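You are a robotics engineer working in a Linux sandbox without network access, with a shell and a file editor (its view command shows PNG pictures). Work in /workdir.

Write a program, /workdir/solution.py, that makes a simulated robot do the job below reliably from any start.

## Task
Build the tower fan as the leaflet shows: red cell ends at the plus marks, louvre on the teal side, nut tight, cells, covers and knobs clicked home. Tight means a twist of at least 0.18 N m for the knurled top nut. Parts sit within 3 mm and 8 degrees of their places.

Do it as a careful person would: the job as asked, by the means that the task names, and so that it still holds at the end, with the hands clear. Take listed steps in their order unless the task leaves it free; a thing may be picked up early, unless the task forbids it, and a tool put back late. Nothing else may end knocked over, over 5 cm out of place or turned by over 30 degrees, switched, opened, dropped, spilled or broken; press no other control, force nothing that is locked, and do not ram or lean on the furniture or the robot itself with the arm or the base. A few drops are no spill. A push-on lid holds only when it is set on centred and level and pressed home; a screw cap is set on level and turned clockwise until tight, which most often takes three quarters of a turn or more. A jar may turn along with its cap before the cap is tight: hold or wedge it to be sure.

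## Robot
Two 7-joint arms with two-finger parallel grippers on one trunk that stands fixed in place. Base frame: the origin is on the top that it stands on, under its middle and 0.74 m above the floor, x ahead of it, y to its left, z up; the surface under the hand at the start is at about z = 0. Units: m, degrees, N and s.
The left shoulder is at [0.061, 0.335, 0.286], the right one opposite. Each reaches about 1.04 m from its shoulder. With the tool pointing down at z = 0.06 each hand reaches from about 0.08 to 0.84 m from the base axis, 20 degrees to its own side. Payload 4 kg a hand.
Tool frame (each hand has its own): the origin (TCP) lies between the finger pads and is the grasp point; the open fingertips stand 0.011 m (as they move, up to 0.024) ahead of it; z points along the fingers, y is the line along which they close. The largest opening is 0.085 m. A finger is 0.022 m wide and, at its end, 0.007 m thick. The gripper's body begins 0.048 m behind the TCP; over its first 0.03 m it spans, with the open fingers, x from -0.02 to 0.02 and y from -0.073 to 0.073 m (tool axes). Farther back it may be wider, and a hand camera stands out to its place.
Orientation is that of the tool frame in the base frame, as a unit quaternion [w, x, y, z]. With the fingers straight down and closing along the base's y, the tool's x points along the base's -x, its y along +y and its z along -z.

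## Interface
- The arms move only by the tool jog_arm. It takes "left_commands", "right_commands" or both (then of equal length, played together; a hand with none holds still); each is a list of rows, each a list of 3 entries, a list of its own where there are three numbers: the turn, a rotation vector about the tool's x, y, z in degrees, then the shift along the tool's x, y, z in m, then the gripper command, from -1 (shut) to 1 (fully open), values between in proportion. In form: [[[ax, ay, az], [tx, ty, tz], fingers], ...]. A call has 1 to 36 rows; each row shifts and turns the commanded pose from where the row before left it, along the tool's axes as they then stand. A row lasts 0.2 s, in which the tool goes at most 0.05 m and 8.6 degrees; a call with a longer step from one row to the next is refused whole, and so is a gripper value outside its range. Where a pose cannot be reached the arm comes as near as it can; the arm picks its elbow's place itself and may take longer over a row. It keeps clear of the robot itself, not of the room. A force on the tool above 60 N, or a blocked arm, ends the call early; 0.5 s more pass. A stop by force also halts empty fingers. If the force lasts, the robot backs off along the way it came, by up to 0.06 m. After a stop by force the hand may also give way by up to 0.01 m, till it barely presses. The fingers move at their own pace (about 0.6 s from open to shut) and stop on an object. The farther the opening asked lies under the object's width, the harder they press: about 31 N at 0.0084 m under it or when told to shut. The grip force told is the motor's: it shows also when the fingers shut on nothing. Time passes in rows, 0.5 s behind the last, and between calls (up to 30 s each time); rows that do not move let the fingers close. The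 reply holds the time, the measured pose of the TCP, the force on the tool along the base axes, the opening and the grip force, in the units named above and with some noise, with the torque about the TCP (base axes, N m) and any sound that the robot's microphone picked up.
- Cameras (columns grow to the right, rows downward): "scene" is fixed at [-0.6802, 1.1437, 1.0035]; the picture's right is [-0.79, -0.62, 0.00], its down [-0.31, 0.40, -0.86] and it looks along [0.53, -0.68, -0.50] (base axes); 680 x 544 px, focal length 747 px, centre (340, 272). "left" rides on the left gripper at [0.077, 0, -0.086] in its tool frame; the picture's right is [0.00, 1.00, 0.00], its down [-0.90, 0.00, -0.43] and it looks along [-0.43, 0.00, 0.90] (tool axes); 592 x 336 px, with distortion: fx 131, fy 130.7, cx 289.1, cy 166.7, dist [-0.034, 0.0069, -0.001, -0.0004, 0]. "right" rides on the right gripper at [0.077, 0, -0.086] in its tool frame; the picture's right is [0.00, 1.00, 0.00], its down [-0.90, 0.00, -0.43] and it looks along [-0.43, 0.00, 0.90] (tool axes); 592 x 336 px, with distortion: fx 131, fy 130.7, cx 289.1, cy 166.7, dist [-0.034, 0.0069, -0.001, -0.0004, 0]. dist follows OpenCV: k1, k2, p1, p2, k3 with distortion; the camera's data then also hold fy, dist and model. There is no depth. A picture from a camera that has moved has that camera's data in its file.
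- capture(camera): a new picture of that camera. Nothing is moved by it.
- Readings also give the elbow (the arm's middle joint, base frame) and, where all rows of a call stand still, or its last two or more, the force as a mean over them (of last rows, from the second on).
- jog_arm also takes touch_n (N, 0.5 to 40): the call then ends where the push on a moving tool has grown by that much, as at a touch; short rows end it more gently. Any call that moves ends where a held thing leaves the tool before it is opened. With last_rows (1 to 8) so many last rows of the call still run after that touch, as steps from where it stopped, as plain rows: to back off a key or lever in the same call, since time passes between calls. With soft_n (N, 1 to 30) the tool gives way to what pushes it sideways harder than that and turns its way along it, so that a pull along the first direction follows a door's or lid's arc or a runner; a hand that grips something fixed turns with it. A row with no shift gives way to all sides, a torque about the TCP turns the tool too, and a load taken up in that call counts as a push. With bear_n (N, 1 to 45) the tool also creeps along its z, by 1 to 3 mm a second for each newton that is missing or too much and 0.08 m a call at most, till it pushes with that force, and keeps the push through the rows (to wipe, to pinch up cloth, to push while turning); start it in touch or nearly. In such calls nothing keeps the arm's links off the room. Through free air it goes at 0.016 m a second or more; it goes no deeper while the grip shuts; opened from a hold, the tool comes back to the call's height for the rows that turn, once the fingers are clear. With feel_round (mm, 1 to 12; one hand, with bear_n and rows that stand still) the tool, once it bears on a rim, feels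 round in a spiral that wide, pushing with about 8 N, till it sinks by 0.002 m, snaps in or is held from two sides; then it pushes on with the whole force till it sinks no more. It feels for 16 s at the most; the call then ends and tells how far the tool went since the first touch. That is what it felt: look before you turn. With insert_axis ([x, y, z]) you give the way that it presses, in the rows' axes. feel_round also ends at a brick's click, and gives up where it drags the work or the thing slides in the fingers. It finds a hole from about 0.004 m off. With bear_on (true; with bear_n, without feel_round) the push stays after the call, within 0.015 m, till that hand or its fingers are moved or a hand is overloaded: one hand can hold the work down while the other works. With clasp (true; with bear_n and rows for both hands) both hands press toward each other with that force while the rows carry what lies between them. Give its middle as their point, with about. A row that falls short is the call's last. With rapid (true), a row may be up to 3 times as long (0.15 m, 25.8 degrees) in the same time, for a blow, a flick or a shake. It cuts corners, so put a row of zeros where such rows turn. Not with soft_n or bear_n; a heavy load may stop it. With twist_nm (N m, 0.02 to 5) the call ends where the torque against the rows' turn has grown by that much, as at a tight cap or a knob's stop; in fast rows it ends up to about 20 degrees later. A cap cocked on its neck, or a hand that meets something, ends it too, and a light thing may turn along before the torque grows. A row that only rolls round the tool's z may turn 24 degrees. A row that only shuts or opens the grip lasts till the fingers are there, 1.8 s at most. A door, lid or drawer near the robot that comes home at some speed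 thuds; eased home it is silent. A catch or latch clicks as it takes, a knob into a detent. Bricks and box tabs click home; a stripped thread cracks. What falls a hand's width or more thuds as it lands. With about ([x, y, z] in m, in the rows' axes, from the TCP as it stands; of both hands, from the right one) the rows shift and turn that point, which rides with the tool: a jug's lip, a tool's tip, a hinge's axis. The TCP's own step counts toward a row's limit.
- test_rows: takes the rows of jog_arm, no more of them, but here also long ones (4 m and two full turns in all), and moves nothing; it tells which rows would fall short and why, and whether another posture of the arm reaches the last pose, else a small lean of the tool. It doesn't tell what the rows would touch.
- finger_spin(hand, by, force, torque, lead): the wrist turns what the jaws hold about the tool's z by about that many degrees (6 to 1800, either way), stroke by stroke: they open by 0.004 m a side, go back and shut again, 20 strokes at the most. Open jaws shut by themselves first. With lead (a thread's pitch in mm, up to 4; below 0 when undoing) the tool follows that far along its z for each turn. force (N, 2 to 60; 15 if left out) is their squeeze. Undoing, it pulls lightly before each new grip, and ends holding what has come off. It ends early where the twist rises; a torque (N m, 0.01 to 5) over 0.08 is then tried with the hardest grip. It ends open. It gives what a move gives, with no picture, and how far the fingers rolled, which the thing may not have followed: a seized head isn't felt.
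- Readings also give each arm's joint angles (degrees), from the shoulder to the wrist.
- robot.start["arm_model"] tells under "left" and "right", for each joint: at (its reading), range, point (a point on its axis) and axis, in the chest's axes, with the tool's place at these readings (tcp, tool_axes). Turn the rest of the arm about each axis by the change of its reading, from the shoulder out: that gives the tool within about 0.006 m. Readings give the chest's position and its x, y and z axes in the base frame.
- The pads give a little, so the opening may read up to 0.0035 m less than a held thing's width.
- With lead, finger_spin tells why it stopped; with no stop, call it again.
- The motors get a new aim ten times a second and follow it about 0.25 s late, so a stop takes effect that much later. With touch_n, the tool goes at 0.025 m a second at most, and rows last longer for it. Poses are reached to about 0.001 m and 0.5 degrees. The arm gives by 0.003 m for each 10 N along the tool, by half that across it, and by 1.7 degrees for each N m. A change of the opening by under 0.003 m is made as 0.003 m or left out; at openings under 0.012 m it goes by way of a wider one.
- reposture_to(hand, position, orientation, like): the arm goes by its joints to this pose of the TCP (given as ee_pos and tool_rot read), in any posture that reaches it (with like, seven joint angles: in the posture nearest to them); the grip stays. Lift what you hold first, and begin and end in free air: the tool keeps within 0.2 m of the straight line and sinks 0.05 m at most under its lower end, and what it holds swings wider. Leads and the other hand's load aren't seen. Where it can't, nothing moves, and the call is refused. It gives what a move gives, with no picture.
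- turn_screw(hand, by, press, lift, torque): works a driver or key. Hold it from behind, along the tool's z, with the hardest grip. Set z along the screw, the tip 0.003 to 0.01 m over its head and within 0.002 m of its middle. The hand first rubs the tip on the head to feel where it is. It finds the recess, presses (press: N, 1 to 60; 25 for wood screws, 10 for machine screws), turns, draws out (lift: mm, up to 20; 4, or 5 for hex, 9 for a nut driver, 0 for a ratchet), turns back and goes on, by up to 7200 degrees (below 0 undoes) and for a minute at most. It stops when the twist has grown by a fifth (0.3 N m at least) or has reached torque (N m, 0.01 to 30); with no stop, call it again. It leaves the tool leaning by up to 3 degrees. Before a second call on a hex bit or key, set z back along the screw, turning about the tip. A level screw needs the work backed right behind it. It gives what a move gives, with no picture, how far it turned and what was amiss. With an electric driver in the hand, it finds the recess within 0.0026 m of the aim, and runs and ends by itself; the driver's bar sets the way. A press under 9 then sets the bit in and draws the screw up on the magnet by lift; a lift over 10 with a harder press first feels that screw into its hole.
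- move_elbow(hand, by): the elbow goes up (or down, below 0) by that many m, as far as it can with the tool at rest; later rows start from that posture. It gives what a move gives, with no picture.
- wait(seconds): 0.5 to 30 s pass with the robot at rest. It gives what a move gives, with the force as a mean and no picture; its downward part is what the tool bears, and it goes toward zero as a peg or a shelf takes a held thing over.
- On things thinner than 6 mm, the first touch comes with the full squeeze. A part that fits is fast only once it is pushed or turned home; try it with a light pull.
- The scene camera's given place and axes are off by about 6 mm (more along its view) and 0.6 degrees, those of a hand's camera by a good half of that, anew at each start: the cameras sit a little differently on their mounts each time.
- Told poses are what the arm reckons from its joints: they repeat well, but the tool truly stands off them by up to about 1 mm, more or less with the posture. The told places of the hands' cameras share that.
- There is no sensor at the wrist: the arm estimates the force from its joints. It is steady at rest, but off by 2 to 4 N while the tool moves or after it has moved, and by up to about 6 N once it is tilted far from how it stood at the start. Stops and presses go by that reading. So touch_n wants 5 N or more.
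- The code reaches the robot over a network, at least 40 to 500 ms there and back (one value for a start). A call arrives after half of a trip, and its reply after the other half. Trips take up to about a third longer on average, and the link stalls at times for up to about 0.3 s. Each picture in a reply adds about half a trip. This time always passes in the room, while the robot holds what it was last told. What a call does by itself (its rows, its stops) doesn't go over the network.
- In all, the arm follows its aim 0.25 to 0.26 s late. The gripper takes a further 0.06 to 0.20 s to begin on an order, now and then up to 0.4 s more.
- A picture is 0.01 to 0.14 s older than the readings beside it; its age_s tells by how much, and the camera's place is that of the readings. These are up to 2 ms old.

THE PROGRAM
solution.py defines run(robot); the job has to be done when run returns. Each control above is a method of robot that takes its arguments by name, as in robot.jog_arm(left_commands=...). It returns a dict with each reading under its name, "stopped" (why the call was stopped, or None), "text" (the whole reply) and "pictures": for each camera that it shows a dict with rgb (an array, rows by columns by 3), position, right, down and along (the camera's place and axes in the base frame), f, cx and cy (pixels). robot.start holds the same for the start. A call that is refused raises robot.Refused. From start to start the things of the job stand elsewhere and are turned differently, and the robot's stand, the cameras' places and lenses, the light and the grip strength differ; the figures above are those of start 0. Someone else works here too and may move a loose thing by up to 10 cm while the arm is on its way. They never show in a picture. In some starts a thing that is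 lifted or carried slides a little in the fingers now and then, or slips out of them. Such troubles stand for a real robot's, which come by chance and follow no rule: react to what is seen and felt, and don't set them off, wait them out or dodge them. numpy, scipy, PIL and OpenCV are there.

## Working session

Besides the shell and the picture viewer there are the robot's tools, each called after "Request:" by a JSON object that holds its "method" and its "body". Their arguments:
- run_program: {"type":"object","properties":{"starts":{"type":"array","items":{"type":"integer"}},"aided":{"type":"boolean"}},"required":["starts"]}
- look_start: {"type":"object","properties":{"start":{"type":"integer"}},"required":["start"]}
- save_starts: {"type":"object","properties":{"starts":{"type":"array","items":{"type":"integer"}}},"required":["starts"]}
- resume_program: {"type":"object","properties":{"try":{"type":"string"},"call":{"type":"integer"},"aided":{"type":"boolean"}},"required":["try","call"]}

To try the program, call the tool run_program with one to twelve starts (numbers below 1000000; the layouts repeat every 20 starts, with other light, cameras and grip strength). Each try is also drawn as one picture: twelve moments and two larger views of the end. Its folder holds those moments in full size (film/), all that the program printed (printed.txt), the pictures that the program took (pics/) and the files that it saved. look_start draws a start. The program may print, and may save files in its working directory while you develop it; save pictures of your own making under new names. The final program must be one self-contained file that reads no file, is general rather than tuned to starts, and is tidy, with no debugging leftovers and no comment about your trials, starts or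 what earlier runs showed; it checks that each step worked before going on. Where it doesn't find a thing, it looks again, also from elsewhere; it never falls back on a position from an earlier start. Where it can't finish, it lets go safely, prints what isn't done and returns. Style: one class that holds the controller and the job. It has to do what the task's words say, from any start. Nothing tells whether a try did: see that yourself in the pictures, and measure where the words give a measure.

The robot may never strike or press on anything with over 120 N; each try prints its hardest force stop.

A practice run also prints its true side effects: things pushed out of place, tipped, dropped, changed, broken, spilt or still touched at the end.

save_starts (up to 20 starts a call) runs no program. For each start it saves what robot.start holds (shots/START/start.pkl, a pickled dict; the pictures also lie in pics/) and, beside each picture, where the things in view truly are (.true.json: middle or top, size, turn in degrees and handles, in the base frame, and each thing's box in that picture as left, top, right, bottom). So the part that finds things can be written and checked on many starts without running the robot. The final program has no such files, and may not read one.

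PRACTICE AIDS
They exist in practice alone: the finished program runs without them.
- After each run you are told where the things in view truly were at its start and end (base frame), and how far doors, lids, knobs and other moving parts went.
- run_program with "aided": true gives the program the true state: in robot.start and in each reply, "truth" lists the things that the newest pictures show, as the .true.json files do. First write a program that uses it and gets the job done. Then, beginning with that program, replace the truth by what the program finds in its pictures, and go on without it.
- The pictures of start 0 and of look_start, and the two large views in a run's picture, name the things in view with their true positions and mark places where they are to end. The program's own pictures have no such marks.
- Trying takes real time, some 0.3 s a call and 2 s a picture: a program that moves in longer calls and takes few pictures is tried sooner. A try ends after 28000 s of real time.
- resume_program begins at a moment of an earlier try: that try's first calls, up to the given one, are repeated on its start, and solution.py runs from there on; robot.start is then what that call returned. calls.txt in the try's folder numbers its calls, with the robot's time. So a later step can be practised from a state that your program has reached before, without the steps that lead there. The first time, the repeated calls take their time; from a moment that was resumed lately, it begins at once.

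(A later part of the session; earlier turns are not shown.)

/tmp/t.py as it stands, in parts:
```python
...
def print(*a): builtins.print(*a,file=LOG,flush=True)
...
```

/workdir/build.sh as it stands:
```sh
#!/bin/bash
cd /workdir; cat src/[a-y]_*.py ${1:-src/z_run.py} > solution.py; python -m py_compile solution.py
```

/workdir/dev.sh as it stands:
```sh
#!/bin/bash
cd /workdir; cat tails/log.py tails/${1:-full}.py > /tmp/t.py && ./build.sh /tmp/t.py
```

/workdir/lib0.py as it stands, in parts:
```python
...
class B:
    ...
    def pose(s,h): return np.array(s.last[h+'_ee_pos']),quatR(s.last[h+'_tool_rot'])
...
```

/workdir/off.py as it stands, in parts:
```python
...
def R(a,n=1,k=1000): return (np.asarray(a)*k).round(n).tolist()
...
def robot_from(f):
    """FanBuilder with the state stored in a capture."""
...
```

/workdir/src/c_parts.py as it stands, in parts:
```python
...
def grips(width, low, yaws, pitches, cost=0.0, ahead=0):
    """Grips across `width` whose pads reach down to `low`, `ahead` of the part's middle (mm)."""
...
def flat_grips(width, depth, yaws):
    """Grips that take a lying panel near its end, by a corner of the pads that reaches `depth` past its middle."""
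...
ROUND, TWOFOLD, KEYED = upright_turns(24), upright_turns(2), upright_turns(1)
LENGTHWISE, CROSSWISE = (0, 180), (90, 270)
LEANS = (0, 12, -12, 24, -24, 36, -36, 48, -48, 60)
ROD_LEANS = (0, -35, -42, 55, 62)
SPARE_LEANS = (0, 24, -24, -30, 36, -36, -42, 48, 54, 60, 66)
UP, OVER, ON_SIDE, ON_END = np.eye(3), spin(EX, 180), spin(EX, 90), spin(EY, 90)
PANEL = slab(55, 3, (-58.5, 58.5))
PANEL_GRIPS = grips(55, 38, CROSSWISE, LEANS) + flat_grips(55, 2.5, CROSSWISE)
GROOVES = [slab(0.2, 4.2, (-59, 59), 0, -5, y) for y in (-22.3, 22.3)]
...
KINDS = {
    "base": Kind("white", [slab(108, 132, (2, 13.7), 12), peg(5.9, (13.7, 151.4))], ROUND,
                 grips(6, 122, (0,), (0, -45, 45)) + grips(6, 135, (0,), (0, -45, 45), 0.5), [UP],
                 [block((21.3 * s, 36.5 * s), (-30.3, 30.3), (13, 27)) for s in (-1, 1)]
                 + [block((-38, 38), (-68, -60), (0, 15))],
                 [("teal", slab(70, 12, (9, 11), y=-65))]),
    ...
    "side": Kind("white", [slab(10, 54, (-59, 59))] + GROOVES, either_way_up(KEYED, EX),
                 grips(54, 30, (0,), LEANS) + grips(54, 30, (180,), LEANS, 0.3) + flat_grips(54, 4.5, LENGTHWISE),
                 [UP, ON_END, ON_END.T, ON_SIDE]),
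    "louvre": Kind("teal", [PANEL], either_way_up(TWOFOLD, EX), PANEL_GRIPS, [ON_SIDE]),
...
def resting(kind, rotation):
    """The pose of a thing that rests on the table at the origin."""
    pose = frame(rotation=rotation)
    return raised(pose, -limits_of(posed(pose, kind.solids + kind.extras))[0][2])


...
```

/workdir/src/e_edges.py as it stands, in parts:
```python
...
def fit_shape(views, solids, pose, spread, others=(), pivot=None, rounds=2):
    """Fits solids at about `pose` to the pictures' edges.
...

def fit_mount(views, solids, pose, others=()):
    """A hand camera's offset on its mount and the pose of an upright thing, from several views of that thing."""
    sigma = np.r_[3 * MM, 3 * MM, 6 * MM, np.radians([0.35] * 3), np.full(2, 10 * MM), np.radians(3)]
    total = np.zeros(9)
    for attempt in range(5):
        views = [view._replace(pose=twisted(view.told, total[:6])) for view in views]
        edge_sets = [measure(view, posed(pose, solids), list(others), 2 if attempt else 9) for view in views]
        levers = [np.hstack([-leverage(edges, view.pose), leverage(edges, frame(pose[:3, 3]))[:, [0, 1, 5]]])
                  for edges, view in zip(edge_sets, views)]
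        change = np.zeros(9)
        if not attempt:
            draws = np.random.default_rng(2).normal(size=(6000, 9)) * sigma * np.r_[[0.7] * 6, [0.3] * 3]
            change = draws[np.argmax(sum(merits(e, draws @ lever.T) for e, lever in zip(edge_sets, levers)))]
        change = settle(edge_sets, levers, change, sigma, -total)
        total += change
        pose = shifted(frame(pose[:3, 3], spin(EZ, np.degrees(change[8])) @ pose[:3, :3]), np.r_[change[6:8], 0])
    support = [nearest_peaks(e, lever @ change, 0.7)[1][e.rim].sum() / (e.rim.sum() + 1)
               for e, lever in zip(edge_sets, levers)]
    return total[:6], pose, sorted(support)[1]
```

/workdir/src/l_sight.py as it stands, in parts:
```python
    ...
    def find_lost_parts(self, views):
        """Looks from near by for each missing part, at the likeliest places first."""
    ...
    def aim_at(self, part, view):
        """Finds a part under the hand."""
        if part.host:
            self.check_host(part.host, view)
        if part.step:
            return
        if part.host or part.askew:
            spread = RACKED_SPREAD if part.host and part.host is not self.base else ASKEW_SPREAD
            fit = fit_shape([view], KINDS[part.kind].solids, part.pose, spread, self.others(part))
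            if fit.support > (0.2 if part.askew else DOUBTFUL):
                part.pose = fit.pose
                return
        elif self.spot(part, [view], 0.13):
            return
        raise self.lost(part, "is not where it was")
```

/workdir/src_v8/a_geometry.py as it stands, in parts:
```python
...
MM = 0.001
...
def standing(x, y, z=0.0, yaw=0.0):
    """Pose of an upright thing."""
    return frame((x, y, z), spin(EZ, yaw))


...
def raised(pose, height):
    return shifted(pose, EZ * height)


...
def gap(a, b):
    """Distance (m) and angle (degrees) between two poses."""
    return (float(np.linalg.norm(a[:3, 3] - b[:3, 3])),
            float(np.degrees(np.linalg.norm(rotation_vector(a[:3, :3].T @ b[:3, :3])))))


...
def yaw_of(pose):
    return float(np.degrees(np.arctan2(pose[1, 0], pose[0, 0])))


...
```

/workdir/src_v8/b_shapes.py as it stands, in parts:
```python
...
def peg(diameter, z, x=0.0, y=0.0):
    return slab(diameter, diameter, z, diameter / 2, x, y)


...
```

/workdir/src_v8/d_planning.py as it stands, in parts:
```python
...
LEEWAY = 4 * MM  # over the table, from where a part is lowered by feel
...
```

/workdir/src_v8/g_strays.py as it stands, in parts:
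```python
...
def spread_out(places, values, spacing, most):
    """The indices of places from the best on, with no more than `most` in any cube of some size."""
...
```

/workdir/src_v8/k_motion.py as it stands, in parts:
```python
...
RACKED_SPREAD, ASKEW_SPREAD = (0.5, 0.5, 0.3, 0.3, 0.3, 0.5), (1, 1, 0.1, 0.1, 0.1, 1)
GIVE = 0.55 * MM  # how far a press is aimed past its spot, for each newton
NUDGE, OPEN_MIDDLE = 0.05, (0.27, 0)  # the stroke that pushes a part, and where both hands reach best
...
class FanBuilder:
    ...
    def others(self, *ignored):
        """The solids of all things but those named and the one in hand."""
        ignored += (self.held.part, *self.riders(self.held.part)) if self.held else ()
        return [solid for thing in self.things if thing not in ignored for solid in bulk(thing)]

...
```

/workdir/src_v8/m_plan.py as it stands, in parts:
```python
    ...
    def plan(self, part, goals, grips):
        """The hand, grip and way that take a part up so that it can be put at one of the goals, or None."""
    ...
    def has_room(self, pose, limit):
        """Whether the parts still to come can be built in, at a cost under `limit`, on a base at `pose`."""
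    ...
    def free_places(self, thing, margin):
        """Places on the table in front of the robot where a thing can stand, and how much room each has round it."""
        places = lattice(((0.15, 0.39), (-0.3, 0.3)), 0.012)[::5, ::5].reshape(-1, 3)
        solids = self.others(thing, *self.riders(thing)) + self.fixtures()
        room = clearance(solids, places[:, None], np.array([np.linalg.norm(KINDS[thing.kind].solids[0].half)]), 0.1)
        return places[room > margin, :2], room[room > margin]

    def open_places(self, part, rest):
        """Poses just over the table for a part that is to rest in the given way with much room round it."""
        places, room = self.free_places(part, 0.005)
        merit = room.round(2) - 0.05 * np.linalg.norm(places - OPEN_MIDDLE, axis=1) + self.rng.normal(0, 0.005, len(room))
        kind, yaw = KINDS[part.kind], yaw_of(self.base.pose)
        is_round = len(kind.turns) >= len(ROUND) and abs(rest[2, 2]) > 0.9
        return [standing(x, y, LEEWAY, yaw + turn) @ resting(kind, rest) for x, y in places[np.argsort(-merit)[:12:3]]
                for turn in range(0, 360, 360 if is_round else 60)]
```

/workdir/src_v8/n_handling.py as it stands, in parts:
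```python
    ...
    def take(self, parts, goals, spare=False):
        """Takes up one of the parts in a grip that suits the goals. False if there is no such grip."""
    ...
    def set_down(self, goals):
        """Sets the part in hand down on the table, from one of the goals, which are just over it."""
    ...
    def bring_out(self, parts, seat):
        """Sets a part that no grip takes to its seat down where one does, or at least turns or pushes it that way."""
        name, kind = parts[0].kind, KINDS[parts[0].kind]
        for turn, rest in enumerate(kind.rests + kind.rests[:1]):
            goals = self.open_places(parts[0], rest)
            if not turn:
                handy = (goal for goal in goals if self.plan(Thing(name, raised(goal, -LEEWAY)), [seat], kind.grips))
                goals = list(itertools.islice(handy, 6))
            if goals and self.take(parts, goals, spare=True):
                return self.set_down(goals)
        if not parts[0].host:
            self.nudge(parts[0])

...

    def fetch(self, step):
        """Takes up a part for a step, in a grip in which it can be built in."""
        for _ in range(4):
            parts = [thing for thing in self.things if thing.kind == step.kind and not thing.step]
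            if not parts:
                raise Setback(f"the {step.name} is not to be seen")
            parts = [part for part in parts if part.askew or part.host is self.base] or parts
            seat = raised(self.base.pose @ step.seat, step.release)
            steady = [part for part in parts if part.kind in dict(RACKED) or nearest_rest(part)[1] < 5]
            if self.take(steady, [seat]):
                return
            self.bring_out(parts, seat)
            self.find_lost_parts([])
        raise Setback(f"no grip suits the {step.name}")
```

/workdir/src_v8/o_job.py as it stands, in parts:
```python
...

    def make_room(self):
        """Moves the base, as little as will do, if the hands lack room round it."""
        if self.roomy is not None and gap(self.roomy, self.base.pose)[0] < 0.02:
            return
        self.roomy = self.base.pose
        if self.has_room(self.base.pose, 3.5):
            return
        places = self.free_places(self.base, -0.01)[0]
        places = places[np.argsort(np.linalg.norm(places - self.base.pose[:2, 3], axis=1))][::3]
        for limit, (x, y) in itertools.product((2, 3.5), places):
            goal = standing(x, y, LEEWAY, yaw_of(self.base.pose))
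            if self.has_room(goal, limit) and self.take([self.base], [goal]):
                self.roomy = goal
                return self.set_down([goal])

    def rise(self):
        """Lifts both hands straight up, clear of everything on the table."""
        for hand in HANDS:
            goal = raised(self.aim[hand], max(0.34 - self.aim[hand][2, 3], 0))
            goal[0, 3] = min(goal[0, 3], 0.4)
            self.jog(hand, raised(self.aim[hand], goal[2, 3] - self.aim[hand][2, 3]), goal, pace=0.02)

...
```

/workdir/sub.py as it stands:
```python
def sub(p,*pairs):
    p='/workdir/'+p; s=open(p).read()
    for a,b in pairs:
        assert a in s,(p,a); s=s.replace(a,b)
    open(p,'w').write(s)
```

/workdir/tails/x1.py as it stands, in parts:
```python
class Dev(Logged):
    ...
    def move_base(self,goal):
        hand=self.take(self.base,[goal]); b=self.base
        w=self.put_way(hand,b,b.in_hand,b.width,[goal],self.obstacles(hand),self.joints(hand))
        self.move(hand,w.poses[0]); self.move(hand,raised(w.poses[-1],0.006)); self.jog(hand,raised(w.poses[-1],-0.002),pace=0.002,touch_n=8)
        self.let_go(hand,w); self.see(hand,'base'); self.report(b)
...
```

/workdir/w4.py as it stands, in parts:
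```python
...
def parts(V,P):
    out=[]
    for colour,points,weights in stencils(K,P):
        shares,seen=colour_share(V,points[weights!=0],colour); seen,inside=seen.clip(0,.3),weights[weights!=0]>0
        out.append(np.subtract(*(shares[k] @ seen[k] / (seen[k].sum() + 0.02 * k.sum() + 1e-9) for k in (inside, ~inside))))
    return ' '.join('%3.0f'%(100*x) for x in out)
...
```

```bash
cd /workdir && export OMP_NUM_THREADS=1 OPENBLAS_NUM_THREADS=1; python - <<'E'
from sub import sub
sub('src/c_parts.py',
('''ROD_LEANS = (0, -35, -42, 55, 62)
''','''PANEL_LEANS = tuple(lean for lean in LEANS if lean != 36)  # at that lean the camera sees a panel end-on
ROD_LEANS = (0, -35, -42, 55, 62)
'''),
('grips(55, 38, CROSSWISE, LEANS)','grips(55, 38, CROSSWISE, PANEL_LEANS)'),
('''                 grips(54, 30, (0,), LEANS) + grips(54, 30, (180,), LEANS, 0.3) + flat_grips(54, 4.5, LENGTHWISE),
                 [UP''','''                 grips(54, 30, (0,), PANEL_LEANS) + grips(54, 30, (180,), PANEL_LEANS, 0.3)
                 + flat_grips(54, 4.5, LENGTHWISE), [UP'''))
sub('src/l_sight.py',
('''        if part.step:
            return
        if part.host or part.askew:
''','''        if part.step:
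            if part.kind != "side" or shows_at(view, KINDS[part.kind].solids, part.pose, self.others(part)):
                return
        elif part.host or part.askew:
'''))
sub('src/e_edges.py',
('''def fit_mount(''','''def shows_at(view, solids, pose, others):
    """Whether a picture shows the solids at `pose` rather than a little way off."""
    close = fit_shape([view], solids, pose, (0.7, 0.7, 1.5, 0.7, 0.7, 0.5), others)
    wide = fit_shape([view], solids, pose, (5, 5, 1.5, 3, 3, 3), others, rounds=3)
    return wide.evidence < close.evidence + 0.07 or gap(wide.pose, pose)[0] < 4 * MM


def fit_mount('''))
sub('src/m_plan.py',
('''        return [standing(x, y, LEEWAY, yaw + turn) @ resting(kind, rest) for x, y in places[np.argsort(-merit)[:12:3]]
''','''        places = places[spread_out(places, merit, 0.05, 1)[:5]]
        return [standing(x, y, LEEWAY, yaw + turn) @ resting(kind, rest) for x, y in places
'''))
sub('src/n_handling.py',
('''enumerate(kind.rests + kind.rests[:1])''','''enumerate(kind.rests[:1] + kind.rests)'''),
('''    def fetch(self, step):
        """Takes up a part for a step, in a grip in which it can be built in."""
        for _ in range(4):
''','''    def move_base(self):
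        """Carries the base to the nearest place that gives the hands room round it. False if that cannot be done."""
        places = self.free_places(self.base, -0.01)[0]
        apart = np.linalg.norm(places - self.base.pose[:2, 3], axis=1)
        places = places[np.argsort(apart)][np.sort(apart) > 0.015][::3]
        for limit, (x, y) in itertools.product((AMPLE, CRAMPED), places):
            goal = standing(x, y, LEEWAY, yaw_of(self.base.pose))
            if self.has_room(goal, limit) and self.take([self.base], [goal]):
                self.roomy = goal
                self.set_down([goal])
                return True
        return False

    def fetch(self, step):
        """Takes up a part for a step, in a grip in which it can be built in."""
        for limit in np.linspace(CRAMPED, AMPLE, 4):
'''),
('''            self.bring_out(parts, seat)
            self.find_lost_parts([])
''','''            if self.has_room(self.base.pose, limit) or not self.move_base():
                self.bring_out(parts, seat)
                self.find_lost_parts([])
'''))
s=open('src/o_job.py').read(); a=s.index('    def make_room'); b=s.index('    def rise')
s=s[:a]+'''    def make_room(self):
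        """Moves the base if it stands at a new place and the hands lack room round it."""
        if self.roomy is None or gap(self.roomy, self.base.pose)[0] > 0.02:
            self.roomy = self.base.pose
            if not self.has_room(self.base.pose, CRAMPED):
                self.move_base()

'''+s[b:]
open('src/o_job.py','w').write(s)
sub('src/k_motion.py',
('''GIVE = 0.55''','''AMPLE, CRAMPED = 2.0, 3.5  # costs of the ways to a part's seat
GIVE = 0.55'''))
E
cat mkres.py tails/res.py; ./lg.sh 028_start156 "== second cover" "== ring" 30 200; ls runs/028_start156/cap* | sed -n 24,32p
```

```text
# mkres.py CAP step_index : tail that resumes the job from the state in a capture
import sys,pickle,base64,glob,zlib
f=glob.glob('runs/'+sys.argv[1]+'*')[0]; d=pickle.load(open(f,'rb'))
d={k:v for k,v in d.items() if k in('things','steps','room','walls_seen','held','bias','aim','jaws','last_seen','mounts','arms')}
b=base64.b64encode(zlib.compress(pickle.dumps(d))).decode()
pre=sys.argv[3] if len(sys.argv)>3 else 'pass'
open('tails/res.py','w').write(f'''
import base64,zlib
D=pickle.loads(zlib.decompress(base64.b64decode("{b}")))
def run(robot):
    global arm_from_model
    arms=iter([Arm(*D['arms'][h][:5],[]) for h in HANDS]); arm_from_model=lambda *a: next(arms)
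    spy=Spy(robot); spy.start=dict(robot.start); spy.start.setdefault('arm_model',dict(left=0,right=0)); spy.start.update({{k:v for k,v in robot.wait(seconds=0.5).items() if k!='arm_model'}})
    s=Logged(spy); s.restore(D); s.roomy=s.base.pose; s.aim={{h:s.tool(h) for h in HANDS}}
    try:
        {pre}
        for st in STEPS[{sys.argv[2]}]: s.persist(st.name,s.build_in,st)
        s.withdraw(); print('END',s.robot.calls,s.state['clock'])
    except Exception: print(traceback.format_exc())
''')

import base64,zlib
D=pickle.loads(zlib.decompress(base64.b64decode("eJzdnHsgVOkbxweTe7YLFqWlC6ILXVU7XqVClu0i21ZiMHIbNBdFtSUptlm6TEpRq7ZVaNaqtOsyr1sRUi5Tiyi3ohQtXXTb35wzxv72cuZM1ridP/Ce9znveZ7v53nP+573nGM38Wi+FQHddrINWLIMD0/fzXS2I9vAgEV0IdMpbJa6L5PqHzjDydWPRplBZfowPMk0GjmQzVJ2olFc/XzpDBrTlcE+wmaNQC3ZLDlfN4HJEbYNIZRtIeXC3s9ezTawkbIh2hD3sT3kWCPcGIH+FOQgaXdTdniYoF6GJfU5287ObsUf/A39YUNgsF3CLXar2Rd9SrjQBqJPZNBaTuQAWzNTNjmCkakWlTuvMr5IuB+qdtvFtKcnNhfuIclfOndntHUhvG5ScF35ZiDpYcncW46awZmCkNvBk7NrA3xez4IEkVs7YPPdsLNj8CUi0siu3mwPWQ8FJDYPpb9GNpbvq9Os55oy2/Og4ZZ6ZWZUG1Cfrvs8OgRmXtkGDQ8WlYOpgv1wU7dd87gVKz2qfiKtVs5t9F5YA6OSuop+3HCOFFOgXSdTkUUS+vDzxUiPsd6zwUf4Svd0o4j0FUtXmoyUnZz9LUxdbzvYpJiUY+tqunHKOoPYFLF8tSGI8lBo+fdjNYkOKtNTYsHfWxR9xj/tGs6dzNNJFs9DREtZHz9mAE20mkKi8q4WUs4H2oBci6eVOz0BvEqWSdRpKgUG3eRzdEvOldPzYCnvsfcmvWCYVjO6cN/yB/CokPzBJKv8ogS4fcLYp9c624CeFGHPzqhk8dSUEuXhH+jW9o+WAlv0TOSTknr2az8cg55Z5UYb4gkYN7Nmsmzw0Z5+0r0fCu1WfnfMd0yIeB6imUml0D16peWm99X+1KcVmFq6px5evSUUW8tfTkkNsJaVJa/W8LOvp/6/ajnC1S+AQutVN7/Q1W7iHVKM2c2DFOQ6gml5mN18ci18dNU2WoLdHKtF4V87fk9e6X0iHuO4dnAiGt3EFdPDpjcyWhlGLbIsLsSUMV9vYs3tT25jytgenzU4ZMQYBz9aRtYIfx8yQ/TFsm79g2kjKprhN3fKCg2MG2Gn7tj670qiSPabGC8+zU4GuwT7gdCu4kzCMumFDqQpmnvNY9cUwe25excklh4kKa6cUfPTs4ieYfLXm2dkjfbv+5hh0pXi49Or/vMep/+oKoruP43nydN9Fx8bePCY/We926L7X34nnodI//HtjYwxOP1HVV90/0mmuQwOGTH7z0fKyCK60ZjUXqXk0zDRM+I3J0TPiO9y51c3b748gFri2W1X5VjWBYnnIZKS4b2R0ThCtIzRP4iWMaV8Z0MI9fwglvHNN14ZjCPiedhrGRNCRMu44ZBoGXlHkvM+ic4YxDIKZnvieYiOjFQ/hl/vZmu2h0WLOSFJtJiFIwf6Moln99GXSW9fPxeRWpp2T9Jrafp3C1xYXGfz8pEqXMfMZA41elJtKqgS7DcT2nWu3/068I4zyX0madWUCXUwS80haiTXkRTJXjo96I5zj5aJem0z5ZN2iD/L8ICi3AwuF5xeyjZ1xQ5OmpnOvKMfNFY4ZL5qa5tSmVAApAX7uUI7p7nzw5uS15GUGo1j3rU1wtennQ+NW+FAKv5617yG5HWZwnuTWfrlMz7KTZaML5Mhet6mW4827TXGzN/m3guz1uS1lQGXrUjlJPN0R9si4X6u0K5LOv9Fjf2CzC99FA9kaVTD1m1r9MMuW2U2n0+kn7BfQBK6+tWenGV1QXvFdpXCGkFnUPzRxSo7O5aiuyeNztBBVzz4RWU6sjblpiO4N2IpCWoFJTuWkrAWmfgJD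xUUhFXoACys6i4wPDxpPTU0T9/NOoLObGdnR2ERaX5+VMSZgeg4gvn5r2KtY/3TP5lQ1DuNbjNz4e/uVtGjLIWN7BeZHViOC5pqwlyuebLqlwmhT1owJ1DIkK/KuSpWdmAHWFSMboCQ8LzM1uX7nlb7IMDN7sj2sNcBRua8MNgYmfMfAzyOynyjJ0Bhq30Q4Bfzwxc7U7AJZhXGLUvteCRhgtLoqt9NMCppPH+wON2XBNEVxVnYBPEC7BuCtyZWd33jVdgTYB8SdETbwiZYsQ2ZyzyUMMFsNB6JEDTciESITRAvwL4hGIG2IhGC2ugECZtgMzIXHd8oYYIQ7QgSIfgYDQCbIF6AfUPwALIAmyURgrXIMroFNsF3aI7WS5hg5mmtmTWTSyRBMBEZeEZhE8QLsG8Ihvs8envh+YAQHBWCDBQPhi9BvACHPEFLl1HrFly+N3wJ4gU45An6cRFxfxu+BPECHPQE8WYyxxBpZXnDdyaDF+Cgn8ngEYQBSI6WDl+CeAEOeYIl6CsyhcOXIF6AQ57ghE1p1srSucOXIF6AQ57gvWkpsW3xqf1EUKX/CeIF2LcEVfqfYDsTGSZih28fxAtwyPfBAvRd0e8xAhgGBPECHPQER0ob7Vf/GpvgUv7d4gEfLEJ9RZDAd6KyRCIEq5B3RqdgE8QLsG8I3kRfXB2QZxOr5ZFz5kqY4AA+m8ALcNA/m8AjSETfay7qJ4KE/ieIF2DfEiT0P8EqG+QRcOnwJYgX4KAneKot/rrNfGyCKWg9T8IE0xlHNIgOJZIg6J2BtI1NEC/AviG4f7Fz0+2JRQNB8FtEWpXK4UsQL8BBTxDv2YQLco1puidhgsJnExIgiPdsAi/Avn02IQGCePeDsU93gLmbHvTT/aAECOLdD+IF2Lf3gwNAMJwfXpp1/fAliBfgkCfIPITkaOPwJYgXYL8SpLAUt5J9fOhOdArFlx3GInpQfNzYdiyiiyeZzkb+cwDRh+L+b++N96yNpJ23dWMsgYSl57lf7baGBC19sM15EXoi1gia52YPkUdnJV47a2YNCFmEyXGy6pDA/T4uBsyFyNFMlgzZk4o44fWNDEHkZwucL9Y1B6U+Ae/RV87vg+AYB1WXQ1EZE0KRt3N5QBoN9wFIENhB7QjOFqPSHzI+dNu/ztWfZmoakmHWkmW/yvx4RrfGUPBxJNac5a8svEJxnGytzu7UiG8Fk6zfqWiPqYDEvECpmoUV8K5N7rPkn0vBy9J307wflkHZw5HzMlyewdP5V6RfEdNB5KENcnX6tXAL3XzqozU8OP3O4WlzXq+GmrIvNDKNnkGT42cTZjVCsZxksohe5K30HlEtwZWcyI0GL3JR73tKTJaCD5nOEGTFTraHLjZBnWNTZl9PKQcdGZRpJ89Wwpi6V/ovY/LRs9FZslQ/pi+DLgKirKAd48IHdvlbpd1BJ3fsj8Fdi0FkNu26xjkvELEWdug98AWXximkPi5ngLtzNVw85jKhCMmFTap0+M90uPg1uJQSbpj+3BJQ6aePKM1nwNDQ4sa0ZGfo3XTv29lRO8HoY4yyU9NshQKRadQ/Hf6Xl/7lbWQERLOqkt5spF7jgA3lGQ2q2jwwFb0NzQNT65cppxdxQIW7m5wBkwecjn+hxlpRBrSM3e9G8O23wC9JcTU8YPH0d/8zOffB2XpndZt8DnBoJ9iP5dsHWqgZL495CF5amcQq8e0rY9I3LlTmgaTqhiyS5VNwTlYtbXkeB4RqZvBuKfKAfXG55YG17SDr54jiZv5+tyhX7dnyPFAwlf7htEwHMA5+pTQnkwOS3jYtoSvwwDPF5LbF1i8wLiFywvjO/z2Hbt9Dv+iAttPflR1aNQ6MjlB7//8fyruZXd23froyNH7UuS11jQI4KR39Aalffo3xdu9uA9AQcOolUm6dujfe7BKD60+4Q5wjpQaMRivkb8vRAjJRQW+R+o5RD+s1qz8DNY+N0DLZsCzgQ+ZIGPnk0uPD7yu4uT5Xiu5OkgU/HQ9BvzDBuBQK47A6Sh2FtANbo9Tv383WhTPUN334sOQ3rpsFJZOXrQtCXNhvkPqg5rQ5mttlgdbzP3IXWf/GrVUwWPohSBbsWr9LxHnkBOlm2vl766ElfvJZeatv7L9xTCpLWF4Qu/rM8vtxQFhODXE6qO5A6KkXq1Xz7lbNheVxUXUyz8yIPeXuVnvKSKuO/B9oHxErixvmaWVt0OFBYRYfvfPcZWcuB4xvabnst40HhVlccDNc3j2bn03yDtz5dTyYkMFb6pB9H8CvdNV2XOeAsIJgLeetPGgY1HWEyc9ieZP2CVy+/bwDE6+QR/HgqbJio2v8LFZJ8ifF5XBA8MaJVeeVeTB9rbLXLX4WyylkPlLk7z9whvz5XgUerMj1u9XAz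+IbVhfTOiAHxFhcumqsyINPF96MC+19FoMrIUk7Ku5pAUOLGX/J4jCtqmA9C3VYXrAmLIgzEj4mzEHqoaPe7by4OZOANdcUyRaQuNbEMP96LXd9i3uTg38X91KTVvj7AGXYVaWM9pKF1DCvDo3PwJkg03eIfbVx7ecXvHK48WeVeFzaeDD5YKtJVXkTt1b7FlIP8bJ4XK51J2KnNetZ9BpPfVjEXua5yHU8POPEebzVUx/Elcm+Qur3bHAOzQkgwouqx0/muoyHDq9NtTYEEqERfcu7oZrFTOaM/wFb07Gq")))
def run(robot):
    global arm_from_model
    arms=iter([Arm(*D['arms'][h][:5],[]) for h in HANDS]); arm_from_model=lambda *a: next(arms)
    spy=Spy(robot); spy.start=dict(robot.start); spy.start.setdefault('arm_model',dict(left=0,right=0)); spy.start.update({k:v for k,v in robot.wait(seconds=0.5).items() if k!='arm_model'})
    s=Logged(spy); s.restore(D); s.roomy=s.base.pose; s.aim={h:s.tool(h) for h in HANDS}
    try:
        s.rise(); s.find_lost_parts([])
        for st in STEPS[9:10]: s.persist(st.name,s.build_in,st)
        s.withdraw(); print('END',s.robot.calls,s.state['clock'])
    except Exception: print(traceback.format_exc())
== second cover call 172 clock 353.9 cpu 45
  BRING_OUT 172 [([369 287 11] 0)]
  aim 176 cover [0.59 0.59] [0.71 0.71] moved [0.2 2.1 -0] e[-1.4 -1.6 -0] yaw 0 t 0/0
  grasp right pitch -24 / -24 [370 289 11] w 75 85 cost 2.2
  REFUSED 183 reposture_to [214 217 206] [46 39 -0 115 83 -60 -29] cover posture_to was refused: it found no way there; nothing moved
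  REFUSED 185 reposture_to [214 217 206] [46 39 -0 115 83 -60 -29] cover posture_to was refused: it found no way there; nothing moved
  # 191  touch_n: 7 [213.8 218.4 22.6] z 15 F [0.4 -2 -2.8] Tz 0.2 w 0.0752 |  TOUCH
  aim 195 cover [0.57] [] moved [0.7 0.1 -0] e[0.7 -2.9 -0.5] yaw 0.1 t 90/90
  set down cover [211 225 14] e[0.7 -2.9 -0.5] yaw 0.1 t 90/90
  BRING_OUT 195 [([211 225 14] 90)]
  aim 200 cover [0.71] [] moved [-0.8 0.8 -0] e[-0.1 -2.1 -0.6] yaw 0.2 t 90/90
  grasp right pitch 0 / 0 [210 226 14] w 22 38 cost 0.7
  # 209  touch_n: 7 [284.9 285.8 33.9] z 14.6 F [-0.1 -1 1.1] Tz 0.13 w 0.0213 |  TOUCH
  set down cover [285 285 15] e[75 57 -0.5] yaw -0.1 t 90/90
  INSPECT 247 cover [285 285 10] sup 1.04 ([285 286 14] e[-0.1 -1.4 -0.5] yaw -0.3 t 90/90)
  BRING_OUT 247 [([285 286 14] 90)]
  aim 254 cover [0.76] [] moved [-0 0.1 -0] e[-0.1 -1.3 -0.5] yaw -0.5 t 90/90
  grasp right pitch 0 / 0 [285 286 14] w 22 38 cost 0.6
  # 263  touch_n: 7 [254.8 285.5 33.8] z 14.9 F [0.4 -0.6 0.3] Tz 0.06 w 0.0213 |  TOUCH
  set down cover [255 285 15] e[-30 -2 -0.5] yaw -0.1 t 90/90
  INSPECT 297 cover [255 285 10] sup 1.13 ([255 285 14] e[0.2 -2 -0.5] yaw 0.1 t 90/90)
  BRING_OUT 297 [([255 285 14] 90)]
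  aim 301 cover [0.72] [] moved [-0.2 0.1 -0] e[0 -1.9 -0.5] yaw -0.1 t 90/90
  grasp right pitch 0 / 0 [255 285 14] w 22 38 cost 0.6
  # 310  touch_n: 7 [270.3 285.9 34.1] z 14.7 F [0.2 -1.1 0.9] Tz 0.05 w 0.0213 |  TOUCH
  set down cover [270 285 15] e[15 -2 -0.5] yaw -0.1 t 90/90
  INSPECT 344 cover [270 285 10] sup 1.04 ([270 285 14] e[0 -1.5 -0.5] yaw -0.1 t 90/90)
second cover: no grip suits the second cover
  INSPECT 426 cover [269 285 10] sup 1.05 ([270 286 14] e[0.1 -1.4 -0.5] yaw -0 t 90/90)
  BRING_OUT 426 [([270 286 14] 90)]
runs/028_start156/cap_0120_put_cell.pkl
runs/028_start156/cap_0123_put_cell.pkl
runs/028_start156/cap_0133_press_cell.pkl
runs/028_start156/cap_0145_take_cover.pkl
runs/028_start156/cap_0154_put_cover.pkl
runs/028_start156/cap_0157_put_cover.pkl
runs/028_start156/cap_0167_press_cover.pkl
runs/028_start156/cap_0176_take_cover.pkl
runs/028_start156/cap_0195_after_cover.pkl
```

```bash
cd /workdir && export OMP_NUM_THREADS=1 OPENBLAS_NUM_THREADS=1; python mkres.py 028_start156/cap_0167 2:5 "s.rise()" && ./dev.sh res; ls runs/028_start156 | grep -v pkl; grep -n "^16[5-8]\b" runs/028_start156/calls.txt | cut -c1-100
```

```text
calls.txt
film
film.png
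log.txt
pics
printed.txt
solution.py
165:165 342.7 s jog_arm
166:166 344.3 s jog_arm
167:167 344.3 s capture
168:168 345.2 s jog_arm
```

Request:
{"method": "resume_program", "body": {"try": "028_start156", "call": 167, "aided": true}}

```text
start 156: the program ran to its end; ended at 606 s after 138 calls; force stops 0; side effects: none; picture: runs/029_start156/film.png
truly, at the start (base frame, m): tower base middle [0.19, -0.077, 0.076], turned 86.0 degrees; ring motor middle [0.342, 0.161, 0.009], turned -9.0 degrees; top plate middle [0.347, -0.214, 0.011], turned 72.0 degrees; impeller drum middle [0.19, 0.056, 0.016], turned 38.0 degrees; impeller drum middle [0.367, 0.066, 0.016], turned -89.0 degrees; impeller drum middle [0.085, 0.147, 0.016], turned 177.0 degrees; grooved side middle [0.383, -0.336, 0.065], turned 68.0 degrees; grooved side middle [0.364, -0.383, 0.065], turned -112.0 degrees; slatted louvre middle [0.313, -0.449, 0.065], turned -112.0 degrees; intake mesh middle [0.358, -0.468, 0.065], turned -112.0 degrees; knurled top nut middle [-0.031, -0.326, 0.01], turned -33.0 degrees; tower cell middle [0.198, 0.131, 0.009], turned -15.0 degrees; cell cover middle [0.201, 0.208, 0.011], turned 121.0 degrees; fluted knob middle [0.137, -0.33, 0.007], turned -130.0 degrees; tower cell middle [0.315, -0.019, 0.009], turned 103.0 degrees; cell cover middle [0.371, 0.291, 0.011], turned -97.0 degrees
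truly, at the end (base frame, m): tower base middle [0.181, -0.059, 0.076], turned 86.0 degrees; ring motor middle [0.181, -0.058, 0.023], turned -59.0 degrees; top plate middle [0.347, -0.214, 0.011], turned 72.0 degrees; impeller drum middle [0.19, 0.056, 0.016], turned 38.0 degrees; impeller drum middle [0.367, 0.066, 0.016], turned -89.0 degrees; impeller drum middle [0.085, 0.147, 0.016], turned 177.0 degrees; grooved side middle [0.383, -0.336, 0.065], turned 68.0 degrees; grooved side middle [0.364, -0.383, 0.065], turned -112.0 degrees; slatted louvre middle [0.313, -0.449, 0.065], turned -112.0 degrees; intake mesh middle [0.358, -0.468, 0.065], turned -112.0 degrees; knurled top nut middle [-0.031, -0.326, 0.01], turned -33.0 degrees; cell cover middle [0.227, -0.062, 0.025], turned -94.0 degrees; fluted knob middle [0.137, -0.33, 0.007], turned -130.0 degrees; cell cover middle [0.135, -0.056, 0.025], turned 86.0 degrees; fluted knob middle [0.363, -0.54, 0.007], turned -122.0 degrees; slotted block middle [0.354, -0.406, 0.012], turned -112.0 degrees
```

```bash
cd /workdir && export OMP_NUM_THREADS=1 OPENBLAS_NUM_THREADS=1; cut -c1-170 runs/029_start156/log.txt | grep -v "^  #\|hold\|tower"; python mkres.py 028_start160/cap_0408 9:11 "s.rise()" && ./dev.sh res
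```

```text
== first cover call 2 clock 349.5 cpu 0
  pressed cover 34 excess -1.3 clicked True
== second cover call 10 clock 362.1 cpu 1
  aim 16 base [0.67, 0.49] [0.28, 0.24] moved [-0.7, 0.4, 0.0] err [-0.7, -1.2, -0.1] yaw 0.1 tilt 0.0/0
  grasp left pitch 0 / 0 [189.0, -78.0, -0.0] w 6.0 22.0 cost 0.4
  aim 29 base [0.32, 0.53] [0.17, 0.25, 0.2] moved [0.0, 0.0, 0.0] err [-1.0, -1.0, 0.0] yaw -165.0 tilt 0.0/0
second cover: the base is not where it was
  RECOVER 29
  things base(180,-60) rack(354,-407) side(382,-338) side(363,-384) louvre(313,-451) mesh(358,-469) cover(370,290) plate(347,-216) drum(366,65) drum(85,146) drum(190,54) 
  aim 84 cover [0.73, 0.73] [0.8, 0.8] moved [0.3, 0.6, -0.0] err [-0.7, -0.5, -0.0] yaw -0.1 tilt 0.0/0
  grasp left pitch -30 / -30 [370.0, 290.0, 11.0] w 29.0 45.0 cost 2.2
  home 24.0
  pressed cover 34 excess 0.5 clicked True
== ring motor call 112 clock 561.2 cpu 15
  aim 117 motor [0.69, 0.69] [0.72, 0.72, 0.1] moved [-0.7, -0.8, -0.0] err [-0.6, -1.6, -0.5] yaw 0 tilt 0.0/0
  grasp left pitch -35 / -35 [341.0, 159.0, 8.0] w 40.0 56.0 cost 1.8
  home 22.7
END 137 606.2
```

Request:
{"method": "resume_program", "body": {"try": "028_start160", "call": 408, "aided": true}}

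```text
start 160: the program ran to its end; ended at 1115 s after 152 calls; force stops 0; side effects: none; picture: runs/030_start160/film.png
truly, at the start (base frame, m): tower base middle [0.22, -0.071, 0.076], turned -7.0 degrees; ring motor middle [0.385, 0.344, 0.009], turned -140.0 degrees; top plate middle [0.217, -0.279, 0.011], turned 166.0 degrees; impeller drum middle [0.277, 0.064, 0.016], turned -124.0 degrees; impeller drum middle [0.063, 0.144, 0.016], turned -135.0 degrees; impeller drum middle [-0.006, 0.133, 0.016], turned 167.0 degrees; grooved side middle [0.37, -0.24, 0.065], turned 73.0 degrees; grooved side middle [0.356, -0.287, 0.065], turned -107.0 degrees; slatted louvre middle [0.312, -0.359, 0.065], turned -107.0 degrees; intake mesh middle [0.358, -0.373, 0.065], turned -107.0 degrees; knurled top nut middle [-0.033, -0.267, 0.01], turned 121.0 degrees; tower cell middle [0.175, 0.058, 0.009], turned 162.0 degrees; cell cover middle [0.146, 0.205, 0.011], turned -108.0 degrees; fluted knob middle [-0.048, -0.35, 0.007], turned 39.0 degrees; tower cell middle [0.279, 0.227, 0.009], turned -133.0 degrees; cell cover middle [0.195, 0.339, 0.011], turned -65.0 degrees
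truly, at the end (base frame, m): tower base middle [0.157, -0.085, 0.076], turned -5.0 degrees; ring motor middle [0.157, -0.085, 0.023], turned 97.0 degrees; top plate middle [0.217, -0.279, 0.011], turned 166.0 degrees; impeller drum middle [0.157, -0.085, 0.048], turned -129.0 degrees; impeller drum middle [0.157, -0.085, 0.08], turned -80.0 degrees; impeller drum middle [0.157, -0.084, 0.112], turned 117.0 degrees; grooved side middle [0.128, -0.082, 0.073], turned 175.0 degrees; grooved side middle [0.185, -0.088, 0.073], turned -5.0 degrees; slatted louvre middle [0.154, -0.107, 0.073], turned -5.0 degrees; intake mesh middle [0.358, -0.373, 0.065], turned -107.0 degrees; knurled top nut middle [-0.033, -0.267, 0.01], turned 121.0 degrees; cell cover middle [0.161, -0.039, 0.025], turned -5.0 degrees; fluted knob middle [-0.048, -0.35, 0.007], turned 39.0 degrees; cell cover middle [0.152, -0.131, 0.025], turned -5.0 degrees; fluted knob middle [0.176, -0.457, 0.007], turned -23.0 degrees; carton of drums middle [0.543, 0.525, 0.055], turned -92.0 degrees
```

```bash
cd /workdir && export OMP_NUM_THREADS=1 OPENBLAS_NUM_THREADS=1; cut -c1-170 runs/030_start160/log.txt | grep -v "^  #\|hold\|tower"; python - <<'E'
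from sub import sub
sub('src/c_parts.py',
('''peg(5.9, (13.7, 151.4))], ROUND,
                 grips(6, 122, (0,), (0, -45, 45)) + grips(6, 135, (0,), (0, -45, 45), 0.5), [UP],''',
'''peg(5.9, (13.7, 151.4))], KEYED,
                 grips(6, 122, ALL_ROUND, (0, -45, 45)) + grips(6, 135, ALL_ROUND, (0, -45, 45), 0.5), [UP],'''),
('LENGTHWISE, CROSSWISE = (0, 180), (90, 270)','LENGTHWISE, CROSSWISE, ALL_ROUND = (0, 180), (90, 270), range(0, 360, 30)'))
E
cat > x8.py <<'E'
exec(open('/workdir/off.py').read())
for f in sys.argv[1:]:
    s,_,d=robot_from(f); s.joints=lambda h: s.rests[h]; s.held=None; t=time.time(); out=[]
    def take(parts,goals):
        p=s.plan(parts[0],goals,KINDS['base'].grips); out.append(p and (p.hand,round(p.cost,1),R(goals[0][:2,3],0))); return p
    s.take=take; s.set_down=lambda g:0
    print(f,R(s.base.pose[:2,3],0),s.move_base(),len(out),out[-1:],round(time.time()-t,1))
E
python x8.py runs/028_start156/state_0172.pkl runs/028_start160/state_0381.pkl $(ls runs/028_start155/state* | tail -3 | head -1) $(ls runs/028_start154/state* | sed -n 2p)
```

```text
== second side call 2 clock 813.8 cpu 1
second side: the side is not where it was
  RECOVER 5
  INSPECT 80 side [127.0, -81.0, 73.0] sup 0.60 ([121.0, -81.0, 74.0], 'err [-0.4, 1.1, 0.6] yaw 0.0 tilt 8.5/8')
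  things base(156,-84) rack(347,-311) louvre(311,-358) mesh(357,-372) plate(217,-279) knob(-48,-350) knob(175,-457) nut(-33,-266) side(121,-81) MISSING []
  aim 84 side [0.52] [] moved [0.6, 0.8, 0.0] err [0.2, 2.0, 0.6] yaw 0.1 tilt 8.5/8
  grasp left pitch 8 / 0 [121.0, -80.0, 74.0] w 54.0 70.0 cost 0.5
  home 73.6
  pressed side 14 excess 0.4 clicked False
== louvre call 116 clock 1051.2 cpu 44
  rack 122 0.62 moved [0.1, -0.6, 0.4] 
  aim 122 louvre [0.62, 0.72] [] moved [-1.4, 0.0, 0.3] err [-2.3, 0.8, 0.5] yaw -0.7 tilt 3.1/3
  grasp right pitch -3 / 0 [310.0, -358.0, 65.0] w 55.0 71.0 cost 0.6
  home 72.4
  pressed louvre 14 excess -1.3 clicked False
END 151 1114.7
runs/028_start156/state_0172.pkl [190.0, -79.0] True 1 [('left', 0.5, [180.0, -60.0])] 0.9
runs/028_start160/state_0381.pkl [155.0, -84.0] True 1 [('left', 1.0, [150.0, -105.0])] 0.4
runs/028_start155/state_0495.pkl [284.0, -49.0] False 309 [None] 214.2
runs/028_start154/state_0051.pkl [212.0, -212.0] True 1 [('left', 0.5, [210.0, -195.0])] 0.8
```

```bash
cd /workdir && export OMP_NUM_THREADS=1 OPENBLAS_NUM_THREADS=1; python - <<'E'
from sub import sub
sub('src/n_handling.py',
('''        places = self.free_places(self.base, -0.01)[0]
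''','''        if not self.plan(self.base, [raised(self.base.pose, LEEWAY)], KINDS["base"].grips):
            return False
        places = self.free_places(self.base, -0.01)[0]
'''))
E
python x8.py $(ls runs/028_start155/state* | tail -3 | head -1); ./dev.sh full; rm -rf runs/019_* runs/029* runs/030*; df -h . | tail -1
```

```text
runs/028_start155/state_0495.pkl [284.0, -49.0] False 0 [] 0.6
/dev/vda        252G  6.5G   75G   8% /
```

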